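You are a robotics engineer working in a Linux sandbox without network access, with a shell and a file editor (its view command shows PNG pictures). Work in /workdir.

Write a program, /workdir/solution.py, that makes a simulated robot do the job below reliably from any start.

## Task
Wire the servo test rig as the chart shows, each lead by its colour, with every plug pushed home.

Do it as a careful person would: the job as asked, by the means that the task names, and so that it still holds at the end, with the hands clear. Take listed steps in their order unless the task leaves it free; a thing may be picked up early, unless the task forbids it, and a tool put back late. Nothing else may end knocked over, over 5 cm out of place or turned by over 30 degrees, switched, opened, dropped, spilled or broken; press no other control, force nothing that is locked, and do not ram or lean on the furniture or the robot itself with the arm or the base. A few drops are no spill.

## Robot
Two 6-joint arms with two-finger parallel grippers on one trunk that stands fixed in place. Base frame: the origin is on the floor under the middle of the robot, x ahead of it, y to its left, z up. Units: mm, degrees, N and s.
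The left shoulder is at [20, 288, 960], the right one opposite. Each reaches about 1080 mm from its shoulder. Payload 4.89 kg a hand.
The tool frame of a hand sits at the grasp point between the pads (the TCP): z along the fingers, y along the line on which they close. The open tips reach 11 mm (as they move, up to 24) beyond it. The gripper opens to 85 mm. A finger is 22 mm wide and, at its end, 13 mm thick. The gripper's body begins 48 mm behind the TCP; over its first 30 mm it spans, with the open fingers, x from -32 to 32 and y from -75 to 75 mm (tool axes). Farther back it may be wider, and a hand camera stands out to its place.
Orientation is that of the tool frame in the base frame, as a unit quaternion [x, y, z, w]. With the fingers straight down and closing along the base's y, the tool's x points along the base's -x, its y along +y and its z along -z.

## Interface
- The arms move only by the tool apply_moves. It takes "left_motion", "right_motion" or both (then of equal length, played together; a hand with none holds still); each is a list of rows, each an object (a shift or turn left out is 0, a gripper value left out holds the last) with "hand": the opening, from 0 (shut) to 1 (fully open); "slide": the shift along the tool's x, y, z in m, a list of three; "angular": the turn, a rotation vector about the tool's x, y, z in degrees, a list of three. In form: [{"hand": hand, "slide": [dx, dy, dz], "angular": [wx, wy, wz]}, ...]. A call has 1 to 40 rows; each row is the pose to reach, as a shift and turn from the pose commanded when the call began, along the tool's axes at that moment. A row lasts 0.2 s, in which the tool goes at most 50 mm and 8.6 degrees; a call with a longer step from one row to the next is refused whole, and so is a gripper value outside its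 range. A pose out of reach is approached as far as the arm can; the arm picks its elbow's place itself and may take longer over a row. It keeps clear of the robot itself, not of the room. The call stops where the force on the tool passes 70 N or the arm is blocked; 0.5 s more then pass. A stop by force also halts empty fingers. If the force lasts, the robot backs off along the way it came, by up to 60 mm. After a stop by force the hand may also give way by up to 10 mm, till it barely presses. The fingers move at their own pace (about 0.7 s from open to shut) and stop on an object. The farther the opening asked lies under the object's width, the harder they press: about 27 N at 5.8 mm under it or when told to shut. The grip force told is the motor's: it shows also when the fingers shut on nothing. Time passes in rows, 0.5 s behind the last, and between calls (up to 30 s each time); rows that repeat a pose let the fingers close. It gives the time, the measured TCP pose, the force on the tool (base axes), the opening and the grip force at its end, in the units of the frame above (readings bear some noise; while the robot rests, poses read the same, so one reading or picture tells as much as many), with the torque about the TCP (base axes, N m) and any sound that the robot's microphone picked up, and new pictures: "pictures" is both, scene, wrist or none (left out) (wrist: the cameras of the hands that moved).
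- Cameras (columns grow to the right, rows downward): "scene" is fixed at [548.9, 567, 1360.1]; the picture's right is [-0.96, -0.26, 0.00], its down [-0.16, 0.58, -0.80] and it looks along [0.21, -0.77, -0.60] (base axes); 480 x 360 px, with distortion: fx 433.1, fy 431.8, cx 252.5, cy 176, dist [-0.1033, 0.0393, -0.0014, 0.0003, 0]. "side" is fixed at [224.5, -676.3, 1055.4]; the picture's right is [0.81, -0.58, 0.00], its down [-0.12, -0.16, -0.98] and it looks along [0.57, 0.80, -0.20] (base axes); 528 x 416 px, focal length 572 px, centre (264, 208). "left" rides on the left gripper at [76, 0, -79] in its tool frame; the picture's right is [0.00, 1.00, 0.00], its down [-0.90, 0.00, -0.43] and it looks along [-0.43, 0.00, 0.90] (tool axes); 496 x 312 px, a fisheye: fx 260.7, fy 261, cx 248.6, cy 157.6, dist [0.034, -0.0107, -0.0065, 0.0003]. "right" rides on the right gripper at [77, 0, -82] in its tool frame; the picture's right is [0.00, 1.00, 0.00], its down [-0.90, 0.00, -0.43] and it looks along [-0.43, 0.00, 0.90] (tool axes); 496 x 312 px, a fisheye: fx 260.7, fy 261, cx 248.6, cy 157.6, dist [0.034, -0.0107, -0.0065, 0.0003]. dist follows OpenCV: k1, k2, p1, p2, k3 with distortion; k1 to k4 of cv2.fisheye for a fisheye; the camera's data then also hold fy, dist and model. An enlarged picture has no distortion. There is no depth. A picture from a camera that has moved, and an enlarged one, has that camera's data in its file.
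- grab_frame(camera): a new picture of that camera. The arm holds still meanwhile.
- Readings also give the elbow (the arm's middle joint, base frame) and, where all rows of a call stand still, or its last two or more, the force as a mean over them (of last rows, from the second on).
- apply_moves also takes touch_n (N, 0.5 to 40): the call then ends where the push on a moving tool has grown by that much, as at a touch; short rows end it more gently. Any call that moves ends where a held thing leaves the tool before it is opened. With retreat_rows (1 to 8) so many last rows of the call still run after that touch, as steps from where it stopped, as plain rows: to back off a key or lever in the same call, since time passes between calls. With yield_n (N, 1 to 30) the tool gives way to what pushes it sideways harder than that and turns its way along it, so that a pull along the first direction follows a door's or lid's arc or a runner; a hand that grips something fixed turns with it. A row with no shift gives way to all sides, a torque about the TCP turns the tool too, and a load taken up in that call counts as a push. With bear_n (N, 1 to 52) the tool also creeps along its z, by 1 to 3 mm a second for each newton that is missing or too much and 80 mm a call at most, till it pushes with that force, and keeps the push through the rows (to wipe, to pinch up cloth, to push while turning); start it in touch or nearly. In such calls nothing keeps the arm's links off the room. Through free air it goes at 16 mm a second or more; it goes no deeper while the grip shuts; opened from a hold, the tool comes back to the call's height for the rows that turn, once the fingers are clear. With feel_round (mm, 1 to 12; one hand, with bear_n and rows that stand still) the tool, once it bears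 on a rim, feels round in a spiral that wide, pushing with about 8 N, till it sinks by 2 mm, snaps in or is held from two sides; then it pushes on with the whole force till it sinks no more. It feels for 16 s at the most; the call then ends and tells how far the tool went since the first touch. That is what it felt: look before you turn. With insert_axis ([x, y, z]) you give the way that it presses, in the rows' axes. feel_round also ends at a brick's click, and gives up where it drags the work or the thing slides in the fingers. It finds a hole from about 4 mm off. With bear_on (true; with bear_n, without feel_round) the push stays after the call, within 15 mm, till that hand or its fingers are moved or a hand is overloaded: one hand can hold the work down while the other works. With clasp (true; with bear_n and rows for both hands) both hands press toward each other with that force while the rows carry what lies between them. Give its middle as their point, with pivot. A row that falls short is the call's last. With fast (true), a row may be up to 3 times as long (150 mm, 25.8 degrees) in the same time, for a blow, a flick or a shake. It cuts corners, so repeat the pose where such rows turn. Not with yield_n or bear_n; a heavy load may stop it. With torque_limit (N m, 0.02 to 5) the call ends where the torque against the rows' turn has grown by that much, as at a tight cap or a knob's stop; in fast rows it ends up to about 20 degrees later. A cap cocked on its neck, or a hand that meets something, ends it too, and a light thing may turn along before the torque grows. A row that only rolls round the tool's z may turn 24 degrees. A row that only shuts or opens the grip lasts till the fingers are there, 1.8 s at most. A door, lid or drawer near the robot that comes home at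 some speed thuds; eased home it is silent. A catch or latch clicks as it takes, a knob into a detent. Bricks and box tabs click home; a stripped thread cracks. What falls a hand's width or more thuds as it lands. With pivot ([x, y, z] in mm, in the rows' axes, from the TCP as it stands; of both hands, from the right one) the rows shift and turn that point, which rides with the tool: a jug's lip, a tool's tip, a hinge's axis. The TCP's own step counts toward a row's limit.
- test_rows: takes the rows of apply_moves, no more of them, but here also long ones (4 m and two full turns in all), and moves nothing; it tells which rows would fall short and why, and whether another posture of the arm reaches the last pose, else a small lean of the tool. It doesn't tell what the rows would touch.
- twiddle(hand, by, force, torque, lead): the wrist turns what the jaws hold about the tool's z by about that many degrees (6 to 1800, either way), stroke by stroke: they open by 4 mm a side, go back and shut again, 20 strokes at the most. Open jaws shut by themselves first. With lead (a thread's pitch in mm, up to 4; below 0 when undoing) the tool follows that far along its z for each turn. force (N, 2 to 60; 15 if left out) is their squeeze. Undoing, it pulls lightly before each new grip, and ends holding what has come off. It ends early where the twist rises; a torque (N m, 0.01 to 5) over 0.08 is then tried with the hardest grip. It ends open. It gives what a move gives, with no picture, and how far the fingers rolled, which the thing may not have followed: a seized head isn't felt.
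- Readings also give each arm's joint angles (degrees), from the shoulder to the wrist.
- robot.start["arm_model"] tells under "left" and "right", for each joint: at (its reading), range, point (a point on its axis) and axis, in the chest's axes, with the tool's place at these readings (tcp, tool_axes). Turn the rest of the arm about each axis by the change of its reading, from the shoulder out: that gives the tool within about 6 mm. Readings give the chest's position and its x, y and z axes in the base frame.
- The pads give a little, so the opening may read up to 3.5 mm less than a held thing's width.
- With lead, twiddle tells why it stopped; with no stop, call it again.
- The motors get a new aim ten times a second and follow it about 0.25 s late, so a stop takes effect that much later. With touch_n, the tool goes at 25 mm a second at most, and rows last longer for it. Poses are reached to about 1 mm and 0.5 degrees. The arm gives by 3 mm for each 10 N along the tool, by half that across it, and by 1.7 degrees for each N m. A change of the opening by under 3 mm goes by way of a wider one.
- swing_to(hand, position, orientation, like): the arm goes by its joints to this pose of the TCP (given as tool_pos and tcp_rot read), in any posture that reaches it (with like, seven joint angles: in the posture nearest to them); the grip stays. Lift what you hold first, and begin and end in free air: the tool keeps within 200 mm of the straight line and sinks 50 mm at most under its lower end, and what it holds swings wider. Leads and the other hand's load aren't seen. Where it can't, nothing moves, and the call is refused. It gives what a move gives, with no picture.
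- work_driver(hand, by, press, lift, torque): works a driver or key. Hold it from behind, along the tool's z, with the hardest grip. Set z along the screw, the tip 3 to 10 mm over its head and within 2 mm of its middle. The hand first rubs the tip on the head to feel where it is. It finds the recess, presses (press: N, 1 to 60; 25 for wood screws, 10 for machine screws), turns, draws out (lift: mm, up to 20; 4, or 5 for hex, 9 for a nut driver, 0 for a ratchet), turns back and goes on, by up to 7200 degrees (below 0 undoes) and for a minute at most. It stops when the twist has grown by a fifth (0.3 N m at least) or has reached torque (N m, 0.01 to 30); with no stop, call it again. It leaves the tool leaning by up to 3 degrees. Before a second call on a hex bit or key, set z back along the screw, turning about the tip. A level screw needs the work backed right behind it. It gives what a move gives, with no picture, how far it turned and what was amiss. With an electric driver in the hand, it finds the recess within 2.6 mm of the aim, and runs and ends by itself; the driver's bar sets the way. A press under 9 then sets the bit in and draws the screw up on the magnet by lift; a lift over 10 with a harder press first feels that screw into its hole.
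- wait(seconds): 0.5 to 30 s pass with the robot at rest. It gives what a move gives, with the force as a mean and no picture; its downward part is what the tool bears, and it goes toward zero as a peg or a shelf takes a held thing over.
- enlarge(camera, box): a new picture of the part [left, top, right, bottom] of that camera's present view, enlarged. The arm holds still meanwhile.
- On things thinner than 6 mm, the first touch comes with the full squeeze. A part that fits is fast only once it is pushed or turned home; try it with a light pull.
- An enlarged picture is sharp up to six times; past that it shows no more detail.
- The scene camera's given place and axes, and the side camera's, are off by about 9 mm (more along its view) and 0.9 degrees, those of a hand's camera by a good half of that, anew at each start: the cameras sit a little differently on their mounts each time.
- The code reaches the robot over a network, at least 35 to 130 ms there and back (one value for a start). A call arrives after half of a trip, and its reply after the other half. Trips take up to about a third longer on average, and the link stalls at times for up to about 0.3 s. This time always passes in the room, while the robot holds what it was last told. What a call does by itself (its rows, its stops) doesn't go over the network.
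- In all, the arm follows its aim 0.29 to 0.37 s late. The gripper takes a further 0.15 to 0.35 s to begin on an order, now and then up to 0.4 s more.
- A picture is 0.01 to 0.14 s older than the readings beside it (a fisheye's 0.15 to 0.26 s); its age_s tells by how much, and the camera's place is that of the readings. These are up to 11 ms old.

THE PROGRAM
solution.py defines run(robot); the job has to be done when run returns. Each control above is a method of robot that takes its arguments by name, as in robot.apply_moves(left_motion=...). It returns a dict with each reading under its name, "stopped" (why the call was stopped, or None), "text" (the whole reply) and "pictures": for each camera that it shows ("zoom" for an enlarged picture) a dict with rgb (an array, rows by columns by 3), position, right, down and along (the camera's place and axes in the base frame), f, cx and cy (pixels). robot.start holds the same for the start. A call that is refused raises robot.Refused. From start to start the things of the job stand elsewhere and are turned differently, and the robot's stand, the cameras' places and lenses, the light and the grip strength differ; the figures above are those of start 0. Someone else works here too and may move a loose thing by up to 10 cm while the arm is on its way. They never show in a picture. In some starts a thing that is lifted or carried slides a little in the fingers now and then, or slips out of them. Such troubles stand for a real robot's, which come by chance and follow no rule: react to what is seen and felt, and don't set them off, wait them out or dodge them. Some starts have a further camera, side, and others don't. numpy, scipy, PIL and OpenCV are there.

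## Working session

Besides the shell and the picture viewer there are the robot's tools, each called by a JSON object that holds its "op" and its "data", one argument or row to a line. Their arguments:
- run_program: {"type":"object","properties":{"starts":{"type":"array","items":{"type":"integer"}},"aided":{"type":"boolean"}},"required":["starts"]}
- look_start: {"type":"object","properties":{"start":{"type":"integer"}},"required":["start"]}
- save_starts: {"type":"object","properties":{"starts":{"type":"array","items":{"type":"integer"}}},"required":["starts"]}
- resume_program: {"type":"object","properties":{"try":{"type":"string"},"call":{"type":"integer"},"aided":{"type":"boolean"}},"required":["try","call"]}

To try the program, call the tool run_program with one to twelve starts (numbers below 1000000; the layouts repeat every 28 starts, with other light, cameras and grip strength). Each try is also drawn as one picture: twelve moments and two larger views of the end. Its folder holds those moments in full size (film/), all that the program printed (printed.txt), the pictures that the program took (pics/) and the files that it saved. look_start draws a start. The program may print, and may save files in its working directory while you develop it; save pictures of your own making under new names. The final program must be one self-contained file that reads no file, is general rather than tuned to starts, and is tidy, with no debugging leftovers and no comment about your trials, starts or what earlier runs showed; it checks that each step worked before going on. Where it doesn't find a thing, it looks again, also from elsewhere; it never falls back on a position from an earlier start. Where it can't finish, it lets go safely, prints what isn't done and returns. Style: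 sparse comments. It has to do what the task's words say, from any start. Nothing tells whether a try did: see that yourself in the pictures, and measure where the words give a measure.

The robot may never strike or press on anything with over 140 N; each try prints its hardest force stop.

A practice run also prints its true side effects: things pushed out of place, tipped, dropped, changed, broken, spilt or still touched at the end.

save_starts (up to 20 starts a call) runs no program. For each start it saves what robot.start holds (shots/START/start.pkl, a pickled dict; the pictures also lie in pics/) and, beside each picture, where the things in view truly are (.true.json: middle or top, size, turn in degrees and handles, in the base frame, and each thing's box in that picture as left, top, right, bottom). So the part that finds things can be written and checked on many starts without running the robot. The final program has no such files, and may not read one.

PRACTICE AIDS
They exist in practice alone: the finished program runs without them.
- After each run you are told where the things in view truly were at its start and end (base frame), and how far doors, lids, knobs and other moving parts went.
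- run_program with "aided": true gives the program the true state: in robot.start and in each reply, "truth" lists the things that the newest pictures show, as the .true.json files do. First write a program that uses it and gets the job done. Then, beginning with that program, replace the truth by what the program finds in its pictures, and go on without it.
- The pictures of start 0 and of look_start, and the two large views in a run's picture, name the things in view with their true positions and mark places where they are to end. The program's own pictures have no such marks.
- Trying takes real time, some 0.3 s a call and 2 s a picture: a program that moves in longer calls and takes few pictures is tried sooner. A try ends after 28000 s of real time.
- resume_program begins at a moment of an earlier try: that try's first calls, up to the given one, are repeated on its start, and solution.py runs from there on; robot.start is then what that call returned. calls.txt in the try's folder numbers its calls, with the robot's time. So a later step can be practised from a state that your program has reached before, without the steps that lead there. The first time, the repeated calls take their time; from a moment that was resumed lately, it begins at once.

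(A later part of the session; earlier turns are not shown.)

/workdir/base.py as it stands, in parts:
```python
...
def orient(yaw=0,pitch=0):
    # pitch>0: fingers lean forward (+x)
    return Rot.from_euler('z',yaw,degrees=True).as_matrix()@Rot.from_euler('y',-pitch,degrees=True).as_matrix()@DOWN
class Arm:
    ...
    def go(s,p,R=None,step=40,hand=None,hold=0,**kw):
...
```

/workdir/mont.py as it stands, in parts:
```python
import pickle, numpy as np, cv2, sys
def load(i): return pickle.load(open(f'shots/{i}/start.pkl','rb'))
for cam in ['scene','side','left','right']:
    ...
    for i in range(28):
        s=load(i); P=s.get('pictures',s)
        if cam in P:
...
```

{"op": "run_program", "data": {
  "starts": [0]
}}

```text
start 0: the program ran to its end; ended at 10 s after 10 calls; force stops 0; side effects: none; picture: runs/003_start0/film.png
truly, at the start (base frame, mm): white rig lead middle [661.0, 132.0, 745.0]; white rig plug middle [757.0, 152.0, 748.0], turned -99.0 degrees; white rig plug middle [746.0, 84.0, 748.0], turned -100.0 degrees; red rig lead middle [742.0, 57.0, 745.0]; red rig plug middle [838.0, 64.0, 748.0], turned -107.0 degrees; red rig plug middle [820.0, -1.0, 748.0], turned -106.0 degrees; yellow rig lead middle [735.0, -96.0, 745.0]; yellow rig plug middle [828.0, -62.0, 748.0], turned -90.0 degrees; yellow rig plug middle [828.0, -130.0, 748.0], turned -90.0 degrees; blue rig lead middle [685.0, -253.0, 745.0]; blue rig plug middle [782.0, -229.0, 748.0], turned -96.0 degrees; blue rig plug middle [774.0, -297.0, 748.0], turned -96.0 degrees; clear fan cover middle [743.0, -440.0, 753.0], turned 0.0 degrees
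truly, at the end (base frame, mm): white rig lead middle [661.0, 132.0, 745.0]; white rig plug middle [757.0, 152.0, 748.0], turned -99.0 degrees; white rig plug middle [746.0, 84.0, 748.0], turned -100.0 degrees; red rig lead middle [742.0, 57.0, 745.0]; red rig plug middle [838.0, 64.0, 748.0], turned -107.0 degrees; red rig plug middle [820.0, -1.0, 748.0], turned -106.0 degrees; yellow rig lead middle [735.0, -96.0, 745.0]; yellow rig plug middle [828.0, -62.0, 748.0], turned -90.0 degrees; yellow rig plug middle [828.0, -130.0, 748.0], turned -90.0 degrees; blue rig lead middle [685.0, -253.0, 745.0]; blue rig plug middle [782.0, -229.0, 748.0], turned -96.0 degrees; blue rig plug middle [774.0, -297.0, 748.0], turned -96.0 degrees; white cover spacer middle [898.0, -375.0, 758.0], turned 180.0 degrees; wiring chart middle [1047.0, -37.0, 875.0], turned -90.0 degrees; clear fan cover middle [743.0, -440.0, 753.0], turned 0.0 degrees; white cover spacer middle [898.0, -425.0, 758.0], turned 180.0 degrees
7,  1.    , -0.0025]), 'down': array([0.7004, 0.0031, 0.7137]), 'along': array([ 7.137e-01, -5.000e-04, -7.004e-01]), 'f': 470.3, 'cx': 249.1, 'cy': 251.1, 'age_s': 0.166} (496, 496, 3)
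time: 5.3
left_tool_pos: [779.5, 150.7, 850.3]
left_tcp_rot: [-0.001, 0.985, -0.002, 0.175]
left_wrist_force: [-1.1, -0.2, 0.2]
left_torque: [0.01, -0.01, 0.03]
left_gripper_width: 85.2
left_grasp_force: 0.1
left_joint angles: [11.7, 40.2, 0.0, 87.8, 147.8, 93.8, 11.2]
left_elbow: [325.9, 360.2, 1283.7]
right_tool_pos: [550.3, -399.5, 1051.5]
right_tcp_rot: [0.0, 1.0, 0.0, 0.0]
right_wrist_force: [-0.3, 0.2, -0.2]
right_torque: [-0.01, -0.02, 0.0]
right_gripper_width: 85.1
right_grasp_force: 0.1
right_joint angles: [-13.5, -1.2, 0.0, 104.8, 103.5, 90.0, -13.4]
right_elbow: [53.7, -411.8, 1384.7]
left joints allow a turn about the tool's z of: [180.0, -160.0]
chest position: [-0.1, -0.1, 959.9]
chest axes: [[1.0, 0.0, 0.0], [0.0, 1.0, 0.0], [0.0, 0.0, 1.0]]
time: 6.9
left_tool_pos: [779.8, -0.0, 848.5]
left_tcp_rot: [-0.002, 0.985, -0.001, 0.174]
left_wrist_force: [0.0, -0.9, -0.2]
left_torque: [0.0, -0.02, 0.04]
left_gripper_width: 85.2
left_grasp_force: 0.0
left_joint angles: [23.3, 48.4, 0.0, 72.0, 139.0, 97.8, 22.2]
left_elbow: [350.1, 288.1, 1243.3]
right_tool_pos: [550.3, -399.6, 1051.4]
right_tcp_rot: [0.001, 1.0, 0.0, 0.0]
right_wrist_force: [0.2, 0.1, 0.6]
right_torque: [0.01, 0.01, -0.02]
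right_gripper_width: 85.1
right_grasp_force: 0.1
right_joint angles: [-13.5, -1.2, 0.0, 104.8, 103.5, 90.0, -13.4]
right_elbow: [53.7, -411.8, 1384.7]
left joints allow a turn about the tool's z of: [190.0, -150.0]
chest position: [-0.1, -0.2, 959.9]
chest axes: [[1.0, -0.0001, 0.0], [0.0001, 1.0, 0.0001], [0.0, -0.0001, 1.0]]
time: 9.4
left_tool_pos: [781.3, -149.4, 849.0]
left_tcp_rot: [-0.001, 0.985, -0.001, 0.175]
left_wrist_force: [0.9, 0.3, -0.3]
left_torque: [0.02, 0.02, 0.0]
left_gripper_width: 85.2
left_grasp_force: 0.0
left_joint angles: [32.7, 61.6, 0.0, 45.5, 124.4, 100.6, 31.3]
left_elbow: [371.7, 212.6, 1163.6]
right_tool_pos: [550.4, -399.5, 1051.5]
right_tcp_rot: [0.001, 1.0, 0.0, 0.0]
right_wrist_force: [0.2, -0.3, 0.1]
right_torque: [-0.02, -0.03, 0.01]
right_gripper_width: 85.1
right_grasp_force: 0.0
right_joint angles: [-13.5, -1.2, 0.0, 104.7, 103.5, 90.0, -13.4]
right_elbow: [53.7, -411.8, 1384.7]
left joints allow a turn about the tool's z of: [200.0, -140.0]
chest position: [-0.1, -0.1, 959.9]
chest axes: [[1.0, 0.0, 0.0], [0.0, 1.0, 0.0], [0.0, 0.0, 1.0]]
```

```bash
cd /workdir; ls -R runs/003_start0; cat runs/003_start0/calls.txt; head -60 runs/003_start0/printed.txt; cat > m.py <<'E'
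import sys,cv2,numpy as np
# m.py out cols files...
out=sys.argv[1];c=int(sys.argv[2]);ims=[cv2.imread(f) for f in sys.argv[3:]]
h=max(i.shape[0] for i in ims);w=max(i.shape[1] for i in ims)
T=[]
for f,i in zip(sys.argv[3:],ims):
    t=np.zeros((h,w,3),np.uint8);t[:i.shape[0],:i.shape[1]]=i;cv2.putText(t,f.split('/')[-1][:-4],(3,14),0,0.45,(0,255,255),1);T.append(t)
while len(T)%c:T.append(np.zeros((h,w,3),np.uint8))
cv2.imwrite(out,np.vstack([np.hstack(T[j:j+c]) for j in range(0,len(T),c)]))
E
python3 m.py v/a.png 3 $(ls runs/003_start0/pics/*.png | grep -v 000_)
```

```text
runs/003_start0:
calls.txt
film
film.png
pics
printed.txt
solution.py

runs/003_start0/film:
00_0s.png
01_0s.png
02_0s.png
03_5s.png
04_5s.png
05_5s.png
06_5s.png
07_5s.png
08_5s.png
09_10s.png
10_10s.png
11_10s.png

runs/003_start0/pics:
000_left.json
000_left.png
000_right.json
000_right.png
000_scene.json
000_scene.png
000_side.json
000_side.png
001_zoom.json
001_zoom.png
003_left.json
003_left.png
004_zoom.json
004_zoom.png
005_left.json
005_left.png
007_zoom.json
007_zoom.png
008_left.json
008_left.png
009_zoom.json
009_zoom.png
010_left.json
010_left.png
011_zoom.json
011_zoom.png
1 0.1 s enlarge
2 1.4 s apply_moves
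3 3.3 s apply_moves
4 3.4 s enlarge
5 5.3 s apply_moves
6 5.3 s enlarge
7 6.9 s apply_moves
8 7.0 s enlarge
9 9.4 s apply_moves
10 9.5 s enlarge
1.81 times; it has an f, cx and cy of its own
{'position': array([ 224.5, -676.3, 1055.4]), 'right': array([ 0.8146, -0.58  ,  0.    ]), 'down': array([-0.115 , -0.1616, -0.9801]), 'along': array([ 0.5685,  0.7984, -0.1983]), 'f': 1033.6, 'cx': 50.5, 'cy': 195.3, 'age_s': 0.015} (416, 528, 3)
time: 3.3
left_tool_pos: [699.0, -1.0, 999.7]
left_tcp_rot: [-0.002, 0.985, -0.001, 0.174]
left_wrist_force: [-0.5, -0.5, 0.1]
left_torque: [-0.02, 0.0, 0.01]
left_gripper_width: 85.2
left_grasp_force: 0.1
left_joint angles: [26.0, 31.0, 0.0, 78.1, 127.3, 98.6, 24.8]
left_elbow: [252.6, 318.5, 1324.7]
right_tool_pos: [550.5, -399.3, 1051.4]
right_tcp_rot: [0.0, 1.0, 0.0, 0.0]
right_wrist_force: [-0.8, -0.5, 0.5]
right_torque: [-0.02, 0.0, 0.02]
right_gripper_width: 85.1
right_grasp_force: 0.2
right_joint angles: [-13.4, -1.2, 0.0, 104.7, 103.6, 90.0, -13.4]
right_elbow: [53.7, -411.8, 1384.7]
left joints allow a turn about the tool's z of: [200.0, -150.0]
chest position: [-0.1, -0.2, 959.9]
chest axes: [[1.0, -0.0001, 0.0], [0.0001, 1.0, 0.0001], [0.0, -0.0001, 1.0]]
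[ 700.    0. 1000.]
1.80 times; it has an f, cx and cy of its own
{'position': array([ 600.9,   -1.8, 1048. ]), 'right': array([-0.0017,  1.    , -0.0025]), 'down': array([0.7004, 0.0031, 0.7137]), 'along': array([ 7.137e-01, -5.000e-04, -7.004e-01]), 'f': 470.3, 'cx': 249.1, 'cy': 251.1, 'age_s': 0.166} (496, 496, 3)
time: 5.3
left_tool_pos: [779.5, 150.7, 850.3]
left_tcp_rot: [-0.001, 0.985, -0.002, 0.175]
left_wrist_force: [-1.1, -0.2, 0.2]
left_torque: [0.01, -0.01, 0.03]
left_gripper_width: 85.2
left_grasp_force: 0.1
left_joint angles: [11.7, 40.2, 0.0, 87.8, 147.8, 93.8, 11.2]
left_elbow: [325.9, 360.2, 1283.7]
right_tool_pos: [550.3, -399.5, 1051.5]
right_tcp_rot: [0.0, 1.0, 0.0, 0.0]
right_wrist_force: [-0.3, 0.2, -0.2]
right_torque: [-0.01, -0.02, 0.0]
right_gripper_width: 85.1
right_grasp_force: 0.1
right_joint angles: [-13.5, -1.2, 0.0, 104.8, 103.5, 90.0, -13.4]
right_elbow: [53.7, -411.8, 1384.7]
left joints allow a turn about the tool's z of: [180.0, -160.0]
chest position: [-0.1, -0.1, 959.9]
chest axes: [[1.0, 0.0, 0.0], [0.0, 1.0, 0.0], [0.0, 0.0, 1.0]]
time: 6.9
left_tool_pos: [779.8, -0.0, 848.5]
left_tcp_rot: [-0.002, 0.985, -0.001, 0.174]
left_wrist_force: [0.0, -0.9, -0.2]
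left_torque: [0.0, -0.02, 0.04]
left_gripper_width: 85.2
left_grasp_force: 0.0
left_joint angles: [23.3, 48.4, 0.0, 72.0, 139.0, 97.8, 22.2]
left_elbow: [350.1, 288.1, 1243.3]
right_tool_pos: [550.3, -399.6, 1051.4]
right_tcp_rot: [0.001, 1.0, 0.0, 0.0]
right_wrist_force: [0.2, 0.1, 0.6]
right_torque: [0.01, 0.01, -0.02]
right_gripper_width: 85.1
right_grasp_force: 0.1
```

View /workdir/v/a.png

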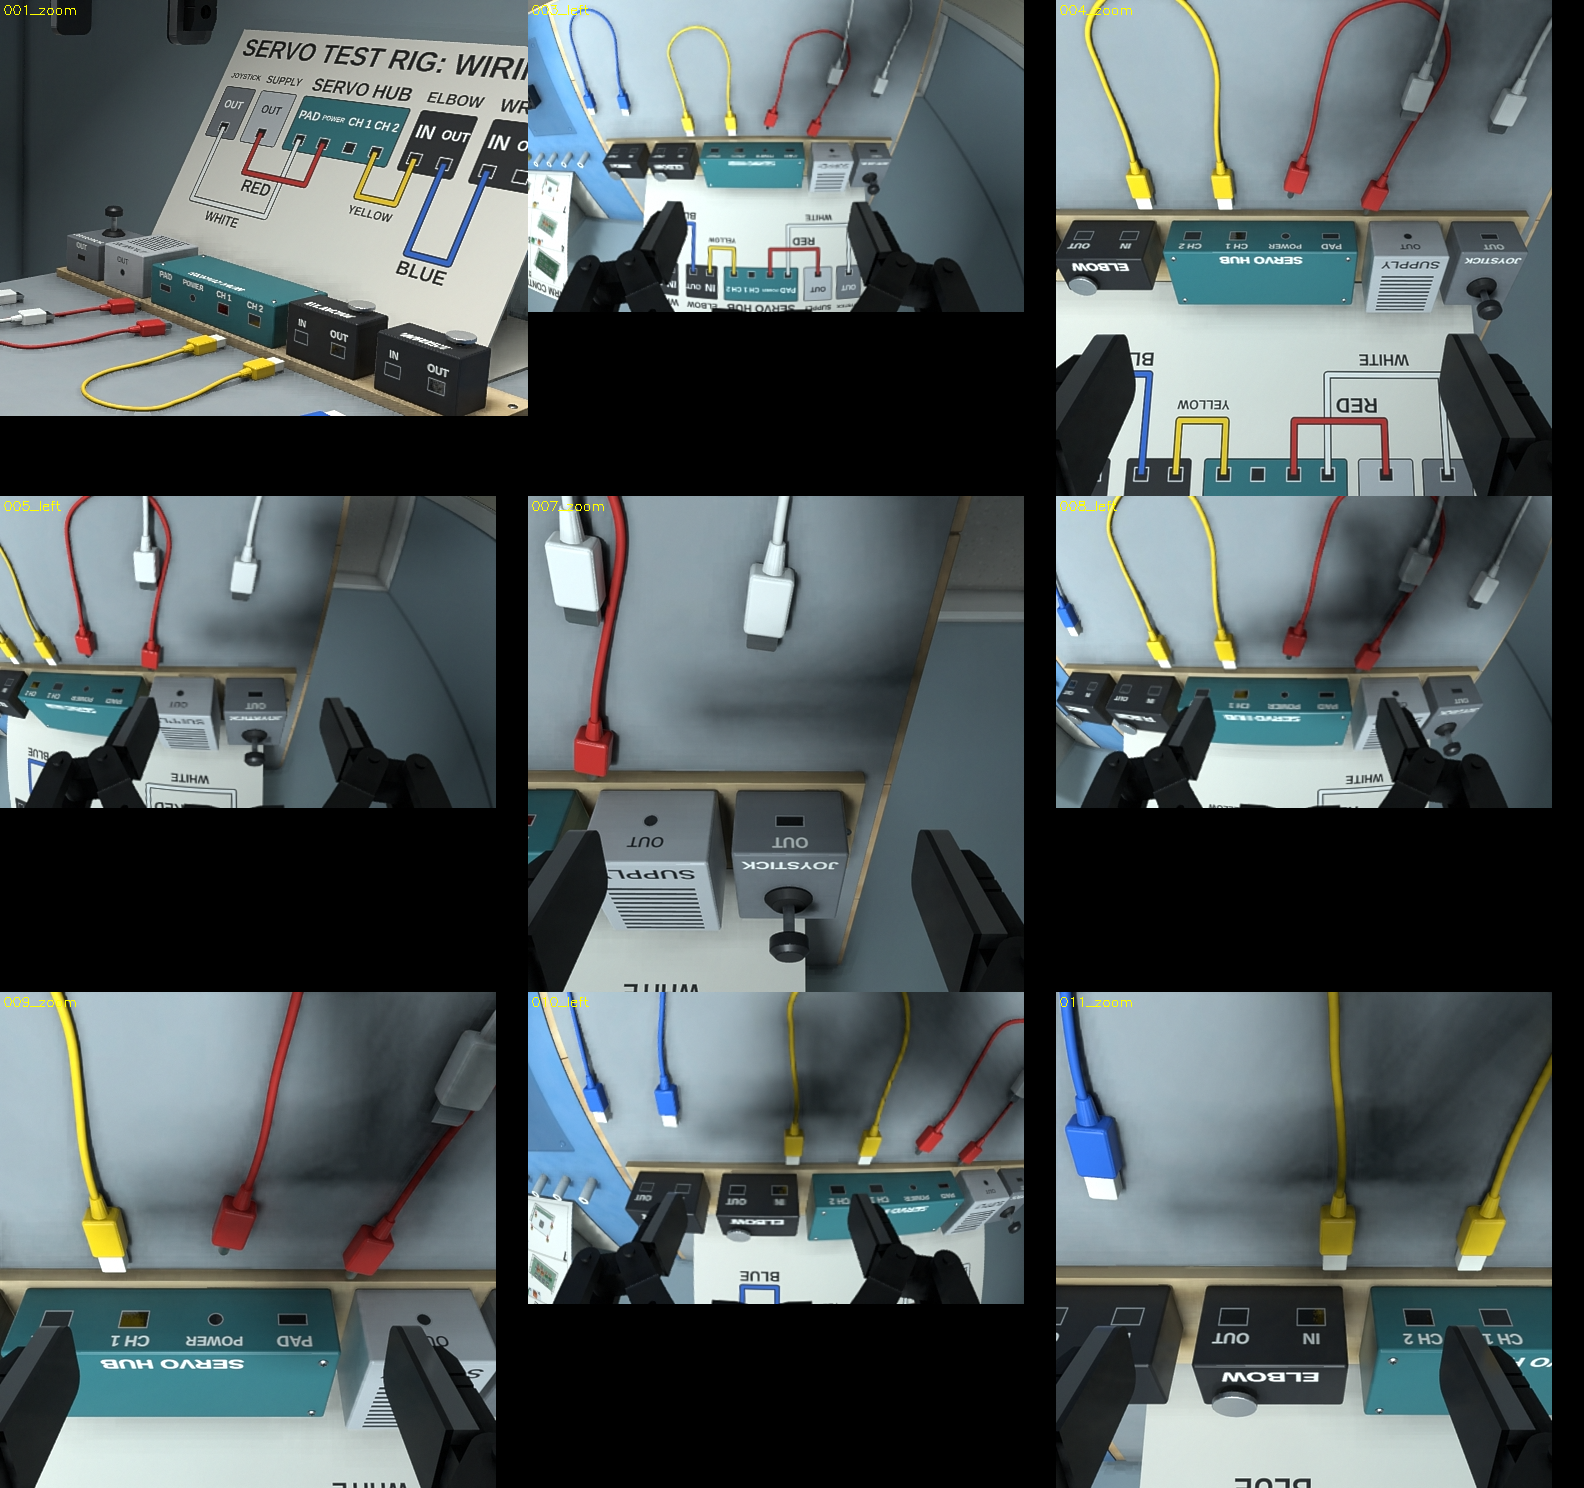

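```bash
cd /workdir; cat > cam.py <<'E'
import numpy as np, cv2
def project(c,P):
    P=np.asarray(P,float); d=P-np.asarray(c['position'])
    x=d@np.asarray(c['right']);y=d@np.asarray(c['down']);z=d@np.asarray(c['along'])
    m=c.get('model'); fy=c.get('fy',c['f'])
    if m=='fisheye':
        r=np.hypot(x,y)+1e-9;t=np.arctan2(r,z);k=c['dist']
        td=t*(1+k[0]*t**2+k[1]*t**4+k[2]*t**6+k[3]*t**8); u=x/r*td;v=y/r*td
    else:
        u=x/z;v=y/z
        if m=='radial':
            k1,k2,p1,p2,k3=c['dist'];r2=u*u+v*v;g=1+k1*r2+k2*r2**2+k3*r2**3
            u,v=u*g+2*p1*u*v+p2*(r2+2*u*u),v*g+p1*(r2+2*v*v)+2*p2*u*v
    return np.stack([c['f']*u+c['cx'],fy*v+c['cy']],-1)
def rectify(c,o,eu,ev,w,h):
    U,V=np.meshgrid(np.arange(w),np.arange(h))
    P=np.asarray(o)+U[...,None]*np.asarray(eu)+V[...,None]*np.asarray(ev)
    m=project(c,P).astype(np.float32)
    return cv2.remap(c['rgb'],m[...,0],m[...,1],cv2.INTER_LINEAR)
E
python3 - <<'E'
import pickle,numpy as np,cv2
from cam import *
ims=[]
for i in range(28):
    s=pickle.load(open(f'shots/{i}/start.pkl','rb'))
    r=[]
    for c in ('side','scene'):
        t=np.radians(62)
        im=rectify(s['pictures'][c],[1047+110*np.cos(t),330,875+110*np.sin(t)],[0,-2.5,0],[-2*np.cos(t),0,-2*np.sin(t)],240,130)
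        r.append(im[:,:,::-1])
    im=np.hstack(r).copy();cv2.putText(im,str(i),(5,20),0,0.7,(0,255,255),2);ims.append(im)
cv2.imwrite('v/a.png',np.vstack([np.hstack(ims[j:j+4]) for j in range(0,28,4)]))
E
```

```text
(no output)
```

View /workdir/v/a.png

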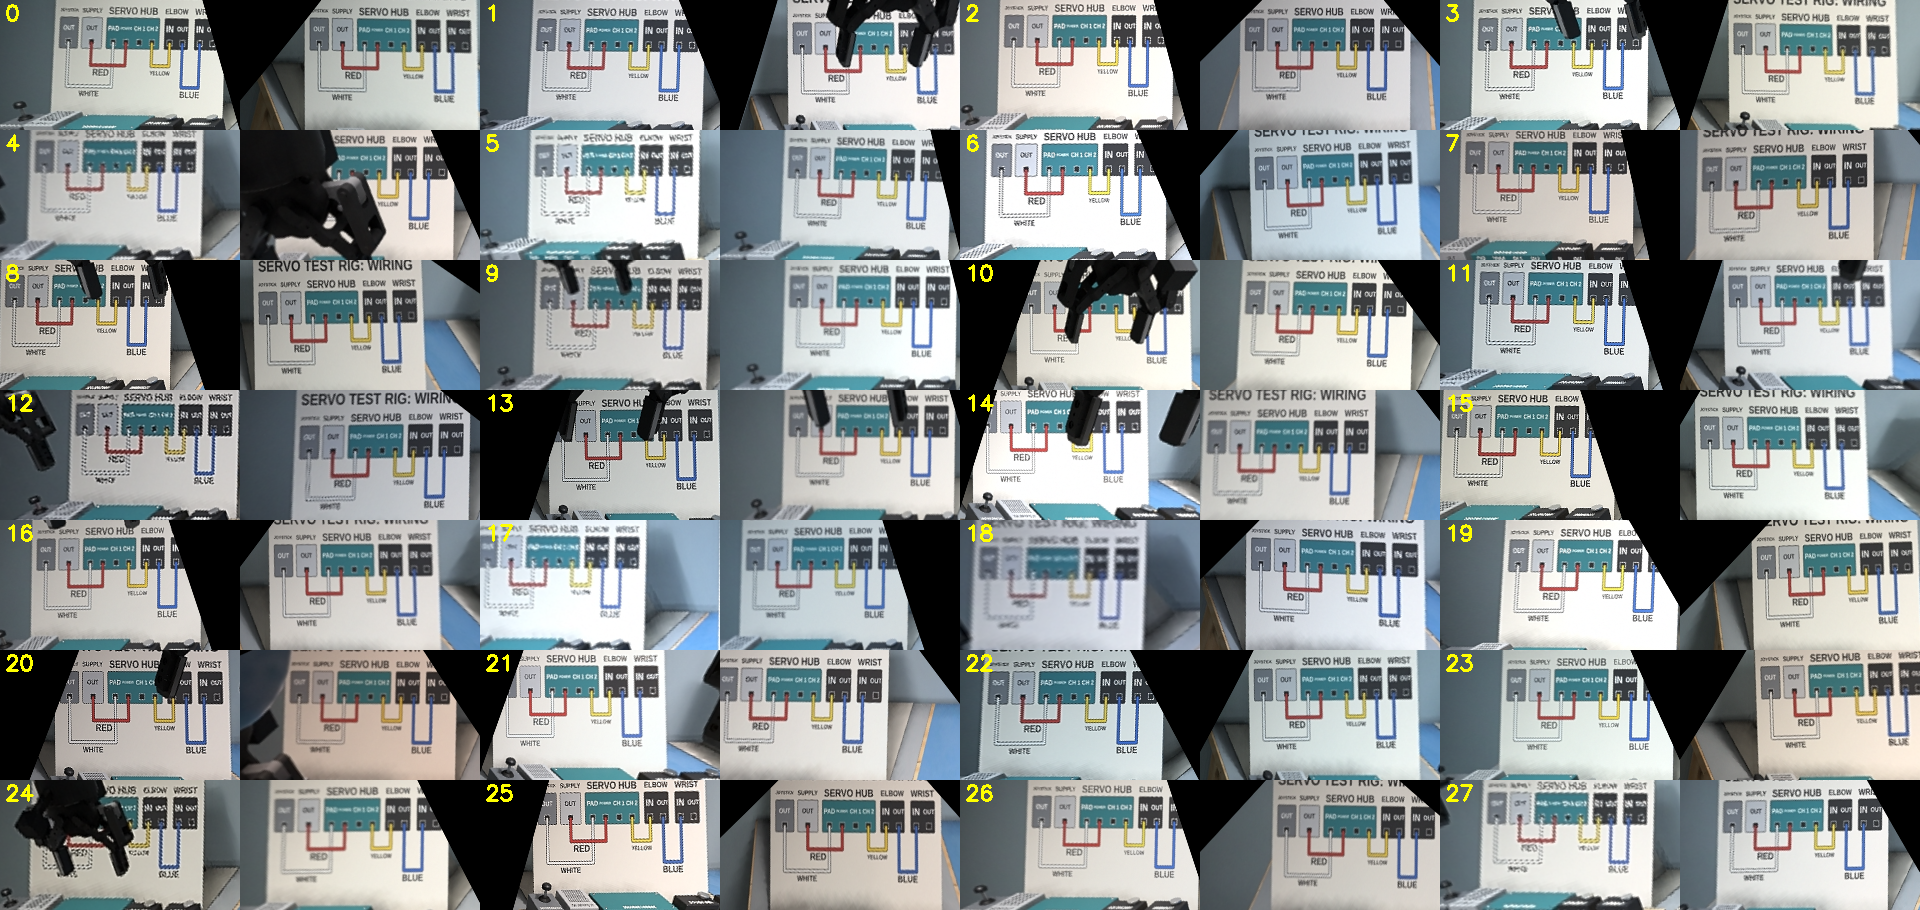

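```bash
cd /workdir; cat base.py cam.py > solution.py; cat >> solution.py <<'E'
def zoom(robot,side,pic,P,half):
    u,v=project(pic,P)
    box=[max(0,u-half),max(0,v-half),min(495,u+half),min(311,v+half)]
    return robot.enlarge(camera=side,box=[int(b) for b in box])
def run(robot):
    L=Arm(robot,'left');Rr=Arm(robot,'right')
    Rr.go([550,-500,1050])
    L.go([700,0,1000],orient(0,20))
    for y,plug in ((175,[757,152,748]),(60,[838,64,748]),(-60,[828,-62,748])):
        o=L.go([840,y,840],orient(0,35),pictures='wrist',hold=1); pic=o['pictures']['left']
        print(o.get('truth'))
        zoom(robot,'left',pic,[880,y,770],45)
    o=L.go([750,152,860],orient(0,0),pictures='wrist',hold=1)
    o=L.go([790,152,790],orient(0,0),pictures='wrist',hold=1); pic=o['pictures']['left']
    zoom(robot,'left',pic,[757,152,748],65)
    L.go([790,152,900],orient(0,0))
    L.go([800,0,900],orient(-80,10))
    o=L.go([815,-40,810],orient(-80,20),pictures='wrist',hold=1); pic=o['pictures']['left']
    zoom(robot,'left',pic,[828,-62,748],45)
    zoom(robot,'left',pic,[820,-1,748],65)
    o=L.go([770,60,810],orient(-80,20),pictures='wrist',hold=1); pic=o['pictures']['left']
    zoom(robot,'left',pic,[746,84,748],65)
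E
```

```text
(no output)
```

{"op": "run_program", "data": {
  "starts": [0],
  "aided": true
}}

```text
start 0: the program ran to its end; ended at 22 s after 18 calls; force stops 0; side effects: none; picture: runs/004_start0/film.png
truly, at the start (base frame, mm): white rig lead middle [661.0, 132.0, 745.0]; white rig plug middle [757.0, 152.0, 748.0], turned -99.0 degrees; white rig plug middle [746.0, 84.0, 748.0], turned -100.0 degrees; red rig lead middle [742.0, 57.0, 745.0]; red rig plug middle [838.0, 64.0, 748.0], turned -107.0 degrees; red rig plug middle [820.0, -1.0, 748.0], turned -106.0 degrees; yellow rig lead middle [735.0, -96.0, 745.0]; yellow rig plug middle [828.0, -62.0, 748.0], turned -90.0 degrees; yellow rig plug middle [828.0, -130.0, 748.0], turned -90.0 degrees; blue rig lead middle [685.0, -253.0, 745.0]; blue rig plug middle [782.0, -229.0, 748.0], turned -96.0 degrees; blue rig plug middle [774.0, -297.0, 748.0], turned -96.0 degrees; clear fan cover middle [743.0, -440.0, 753.0], turned 0.0 degrees
truly, at the end (base frame, mm): white rig lead middle [661.0, 132.0, 745.0]; white rig plug middle [757.0, 152.0, 748.0], turned -99.0 degrees; white rig plug middle [746.0, 84.0, 748.0], turned -100.0 degrees; red rig lead middle [742.0, 57.0, 745.0]; red rig plug middle [838.0, 64.0, 748.0], turned -107.0 degrees; red rig plug middle [820.0, -1.0, 748.0], turned -106.0 degrees; yellow rig lead middle [735.0, -96.0, 745.0]; yellow rig plug middle [828.0, -62.0, 748.0], turned -90.0 degrees; yellow rig plug middle [828.0, -130.0, 748.0], turned -90.0 degrees; blue rig lead middle [685.0, -253.0, 745.0]; blue rig plug middle [782.0, -229.0, 748.0], turned -96.0 degrees; blue rig plug middle [774.0, -297.0, 748.0], turned -96.0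 degrees; wiring chart middle [1047.0, -37.0, 875.0], turned -90.0 degrees; clear fan cover middle [743.0, -440.0, 753.0], turned 0.0 degrees
p_z': [742.0, 774.0]}]
[{'name': 'white rig lead', 'centre': [661.0, 132.0, 745.0], 'corners': [[727.0, 87.0, 749.0], [738.0, 155.0, 748.0], [619.0, 161.0, 744.0], [614.0, 108.0, 744.0]], 'top_z': 749.0}, {'name': 'white rig plug', 'centre': [757.0, 152.0, 748.0], 'size': [16.0, 12.0, 43.0], 'yaw': -99.0, 'tilt': 90, 'foot_top_z': [742.0, 754.0]}, {'name': 'white rig plug', 'centre': [746.0, 84.0, 748.0], 'size': [16.0, 12.0, 43.0], 'yaw': -100.0, 'tilt': 89, 'foot_top_z': [742.0, 755.0]}, {'name': 'red rig lead', 'centre': [742.0, 57.0, 745.0], 'corners': [[801.0, 4.0, 748.0], [819.0, 70.0, 748.0], [705.0, 96.0, 744.0], [696.0, 37.0, 744.0]], 'top_z': 748.0}, {'name': 'red rig plug', 'centre': [838.0, 64.0, 748.0], 'size': [16.0, 12.0, 44.0], 'yaw': -107.0, 'tilt': 90, 'foot_top_z': [742.0, 754.0]}, {'name': 'red rig plug', 'centre': [820.0, -1.0, 748.0], 'size': [16.0, 12.0, 44.0], 'yaw': -106.0, 'tilt': 90, 'foot_top_z': [742.0, 754.0]}, {'name': 'yellow rig lead', 'centre': [735.0, -96.0, 745.0], 'corners': [[693.0, -125.0, 744.0], [807.0, -130.0, 748.0], [807.0, -62.0, 748.0], [691.0, -70.0, 744.0]], 'top_z': 748.0}, {'name': 'yellow rig plug', 'centre': [828.0, -62.0, 748.0], 'size': [16.0, 12.0, 47.0], 'yaw': -90.0, 'tilt': 90, 'foot_top_z': [742.0, 754.0]}, {'name': 'yellow rig plug', 'centre': [828.0, -130.0, 748.0], 'size': [16.0, 12.0, 47.0], 'yaw': -90.0, 'tilt': 90, 'foot_top_z': [742.0, 754.0]}, {'name': 'blue rig lead', 'centre': [685.0, -253.0, 745.0], 'corners': [[753.0, -294.0, 748.0], [760.0, -227.0, 748.0], [645.0, -222.0, 744.0], [635.0, -277.0, 744.0]], 'top_z': 748.0}, {'name': 'blue rig plug', 'centre': [782.0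, -229.0, 748.0], 'size': [16.0, 12.0, 47.0], 'yaw': -96.0, 'tilt': 90, 'foot_top_z': [742.0, 754.0]}, {'name': 'blue rig plug', 'centre': [774.0, -297.0, 748.0], 'size': [16.0, 12.0, 47.0], 'yaw': -96.0, 'tilt': 90, 'foot_top_z': [742.0, 754.0]}, {'name': 'wiring chart', 'centre': [1047.0, -37.0, 875.0], 'size': [420.0, 193.0, 265.0], 'yaw': -90.0, 'tilt': 0, 'foot_top_z': [742.0, 1007.0]}, {'name': 'white cover spacer', 'centre': [898.0, -375.0, 758.0], 'size': [14.0, 13.0, 32.0], 'yaw': 180.0, 'tilt': 0, 'foot_top_z': [742.0, 774.0]}, {'name': 'clear fan cover', 'centre': [743.0, -440.0, 753.0], 'size': [200.0, 140.0, 23.0], 'yaw': 0.0, 'tilt': 0, 'foot_top_z': [742.0, 765.0]}, {'name': 'white cover spacer', 'centre': [898.0, -425.0, 758.0], 'size': [14.0, 13.0, 32.0], 'yaw': 180.0, 'tilt': 0, 'foot_top_z': [742.0, 774.0]}]
```

```bash
cd /workdir; python3 m.py v/a.png 4 $(ls runs/004_start0/pics/*zoom.png); ls runs/004_start0/pics/
```

```text
000_left.json
000_left.png
000_right.json
000_right.png
000_scene.json
000_scene.png
000_side.json
000_side.png
003_left.json
003_left.png
005_zoom.json
005_zoom.png
006_left.json
006_left.png
007_zoom.json
007_zoom.png
008_left.json
008_left.png
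009_zoom.json
009_zoom.png
010_left.json
010_left.png
012_left.json
012_left.png
013_zoom.json
013_zoom.png
017_left.json
017_left.png
018_zoom.json
018_zoom.png
019_zoom.json
019_zoom.png
020_left.json
020_left.png
021_zoom.json
021_zoom.png
```

View /workdir/v/a.png

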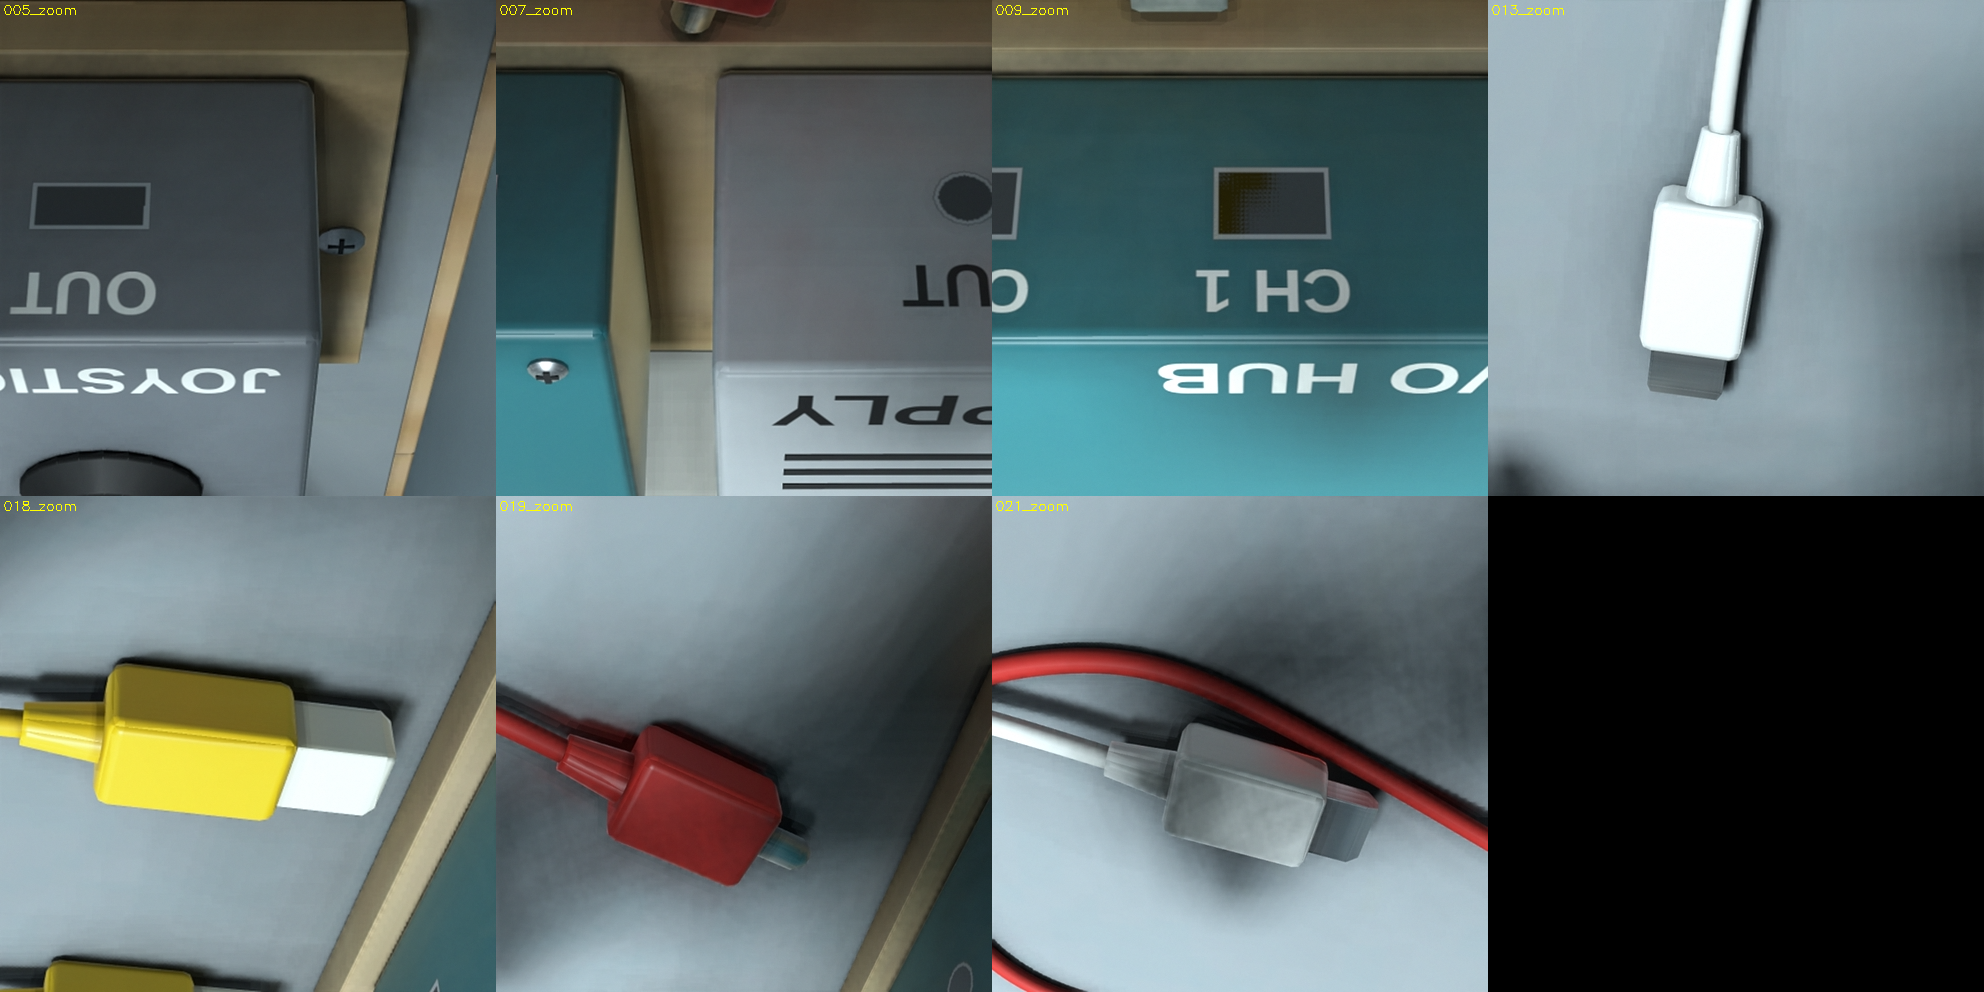

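```bash
cd /workdir; cat base.py cam.py > solution.py; cat >> solution.py <<'E'
def zoom(robot,side,pic,P,half):
    u,v=project(pic,P)
    box=[max(0,u-half),max(0,v-half),min(495,u+half),min(311,v+half)]
    return robot.enlarge(camera=side,box=[int(b) for b in box])
def run(robot):
    L=Arm(robot,'left');Rr=Arm(robot,'right')
    log=[]
    Rr.go([550,-500,1050])
    L.go([700,100,1000],orient(0,20))
    for A,views in ((L,[(150,0,20,0),(150,-30,35,0),(80,25,15,0),(60,0,45,0),(0,-35,25,0),(-40,0,25,0),(20,0,30,20),(-100,-20,30,0)]),(Rr,[(-230,0,20,0),(-220,30,35,0),(-150,-25,20,0),(-140,0,45,0),(-80,35,25,0),(-40,0,25,0),(-150,0,30,-20),(20,20,30,0)])):
        for y,yaw,pitch,roll in views:
            R=Rot.from_euler('x',roll,degrees=True).as_matrix()@orient(yaw,pitch)
            look=R@np.array([-0.43,0,0.9]); 
            tgt=np.array([880,y,775.])
            camp=tgt-look*205
            p=camp-R@np.array([76,0,-79.])
            p[2]=max(p[2],835)
            o=A.go(p,R,pictures='wrist',hold=1,hand=1); pic=o['pictures'][A.side]
            z=zoom(robot,A.side,pic,tgt,90)
            log.append((A.side,o,z))
        A.go([600,400 if A is L else -400,1000],orient(0,20))
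        if A is L: Rr.go([700,-200,950],orient(0,20))
    pickle.dump(log,open('log.pkl','wb'))
E
```

```text
(no output)
```

{"op": "run_program", "data": {
  "starts": [0]
}}

```text
start 0: the program ran to its end; ended at 44 s after 37 calls; force stops 0; side effects: none; picture: runs/005_start0/film.png
truly, at the start (base frame, mm): white rig lead middle [661.0, 132.0, 745.0]; white rig plug middle [757.0, 152.0, 748.0], turned -99.0 degrees; white rig plug middle [746.0, 84.0, 748.0], turned -100.0 degrees; red rig lead middle [742.0, 57.0, 745.0]; red rig plug middle [838.0, 64.0, 748.0], turned -107.0 degrees; red rig plug middle [820.0, -1.0, 748.0], turned -106.0 degrees; yellow rig lead middle [735.0, -96.0, 745.0]; yellow rig plug middle [828.0, -62.0, 748.0], turned -90.0 degrees; yellow rig plug middle [828.0, -130.0, 748.0], turned -90.0 degrees; blue rig lead middle [685.0, -253.0, 745.0]; blue rig plug middle [782.0, -229.0, 748.0], turned -96.0 degrees; blue rig plug middle [774.0, -297.0, 748.0], turned -96.0 degrees; clear fan cover middle [743.0, -440.0, 753.0], turned 0.0 degrees
truly, at the end (base frame, mm): white rig lead middle [661.0, 132.0, 745.0]; white rig plug middle [757.0, 152.0, 748.0], turned -99.0 degrees; white rig plug middle [746.0, 84.0, 748.0], turned -100.0 degrees; red rig lead middle [742.0, 57.0, 745.0]; red rig plug middle [838.0, 64.0, 748.0], turned -107.0 degrees; red rig plug middle [820.0, -1.0, 748.0], turned -106.0 degrees; yellow rig lead middle [735.0, -96.0, 745.0]; yellow rig plug middle [828.0, -62.0, 748.0], turned -90.0 degrees; yellow rig plug middle [828.0, -130.0, 748.0], turned -90.0 degrees; blue rig lead middle [685.0, -253.0, 745.0]; blue rig plug middle [782.0, -229.0, 748.0],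 turned -96.0 degrees; blue rig plug middle [774.0, -297.0, 748.0], turned -96.0 degrees; clear fan cover middle [743.0, -440.0, 753.0], turned 0.0 degrees; white cover spacer middle [898.0, -425.0, 758.0], turned 180.0 degrees; white cover spacer middle [898.0, -375.0, 758.0], turned 180.0 degrees; white cover spacer middle [898.0, -475.0, 758.0], turned 180.0 degrees
```

```bash
cd /workdir; ls runs/005_start0; python3 - <<'E'
import pickle,numpy as np,cv2
from cam import *
log=pickle.load(open('runs/005_start0/log.pkl','rb'))
ims=[]
for side,o,z in log:
    c=z['pictures']['zoom']
    im=rectify(c,[880,220,815],[0,-1/1.8,0],[0,0,-1/1.8],950,130)[:,:,::-1].copy()
    cv2.putText(im,f"{side} f={c['f']:.0f}",(5,20),0,0.5,(0,255,255),1);ims.append(im)
cv2.imwrite('v/a.png',np.hstack([np.vstack(ims[:8]),np.vstack(ims[8:])]))
E
```

```text
calls.txt
film
film.png
log.pkl
pics
printed.txt
solution.py
```

View /workdir/v/a.png

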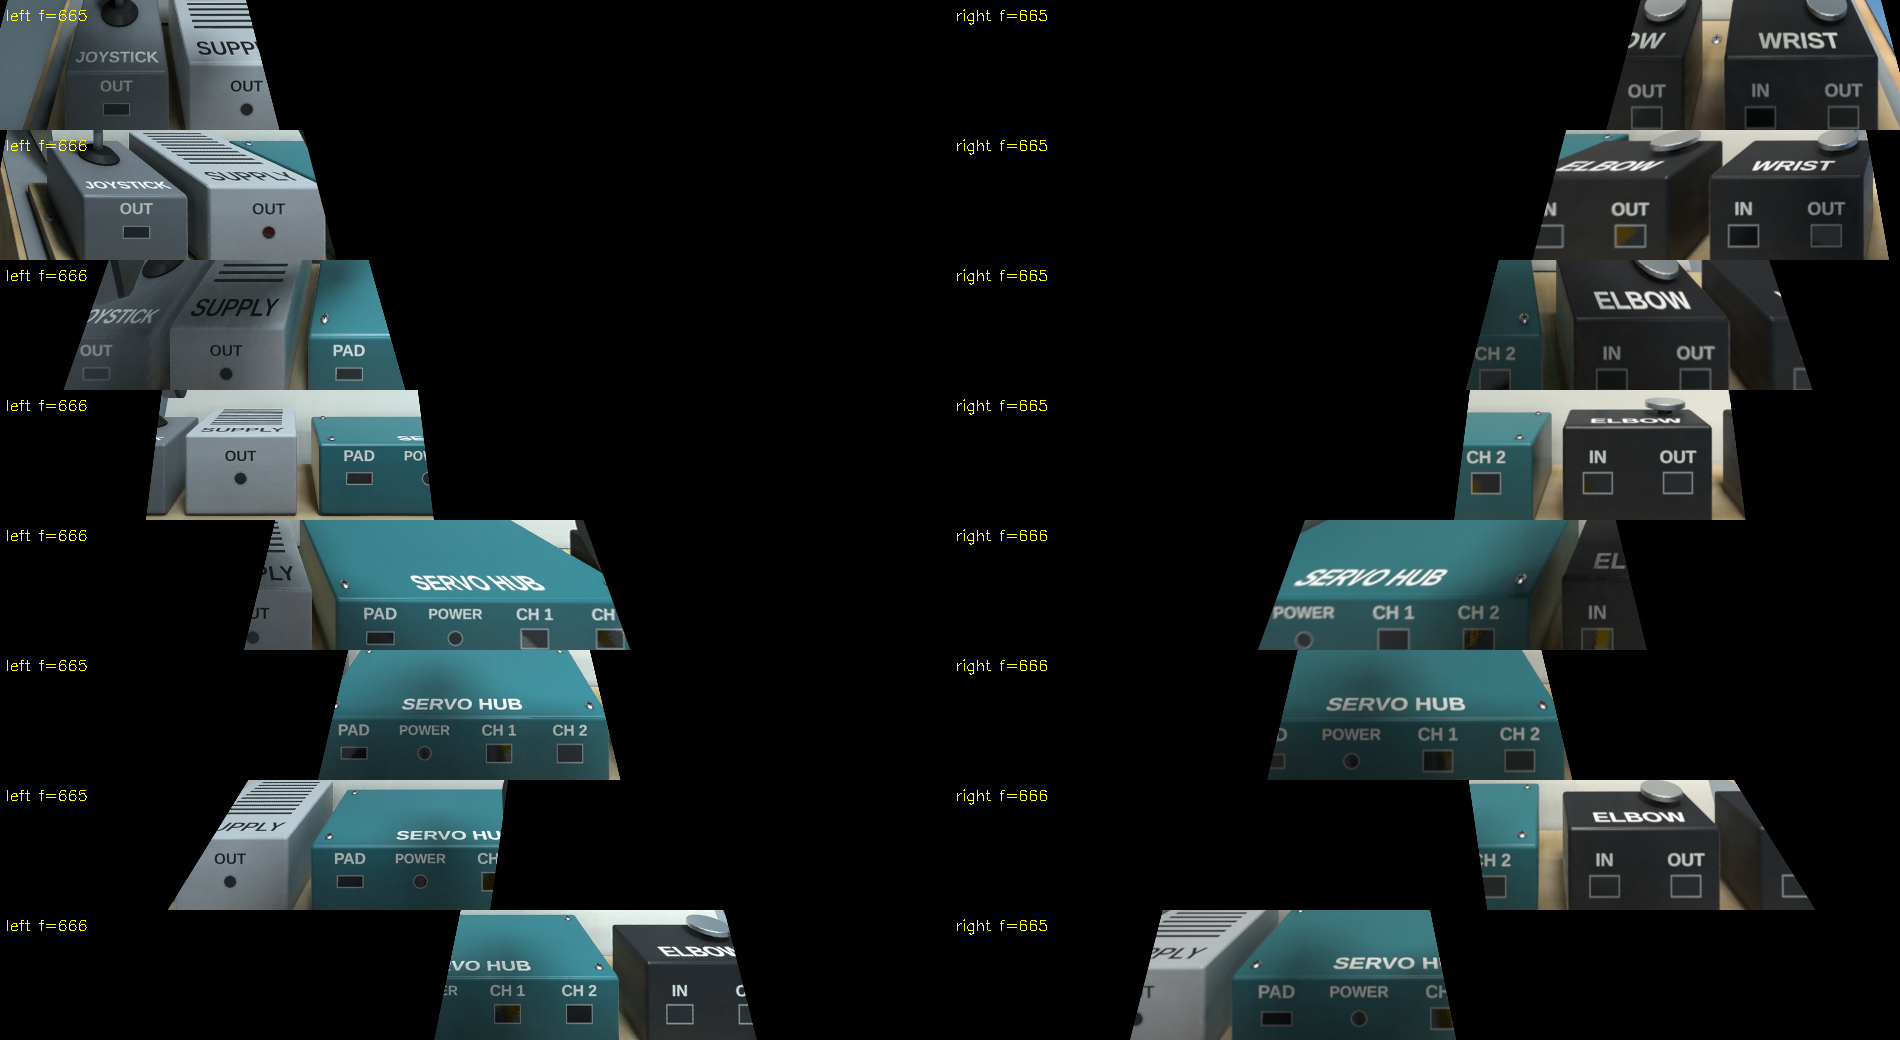

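```bash
cd /workdir; python3 - <<'E'
import pickle,numpy as np,cv2
from cam import *
log=pickle.load(open('runs/005_start0/log.pkl','rb'))
ims=[]
for side,o,z in log:
    c=z['pictures']['zoom']
    im=rectify(c,[862,200,805],[0,-1/2,0],[0,0,-1/2],950,130)[:,:,::-1].copy()
    cv2.putText(im,f"{side} f={c['f']:.0f}",(5,20),0,0.5,(0,255,255),1);ims.append(im)
cv2.imwrite('v/a.png',np.hstack([np.vstack(ims[:8]),np.vstack(ims[8:])]))
E
```

```text
(no output)
```

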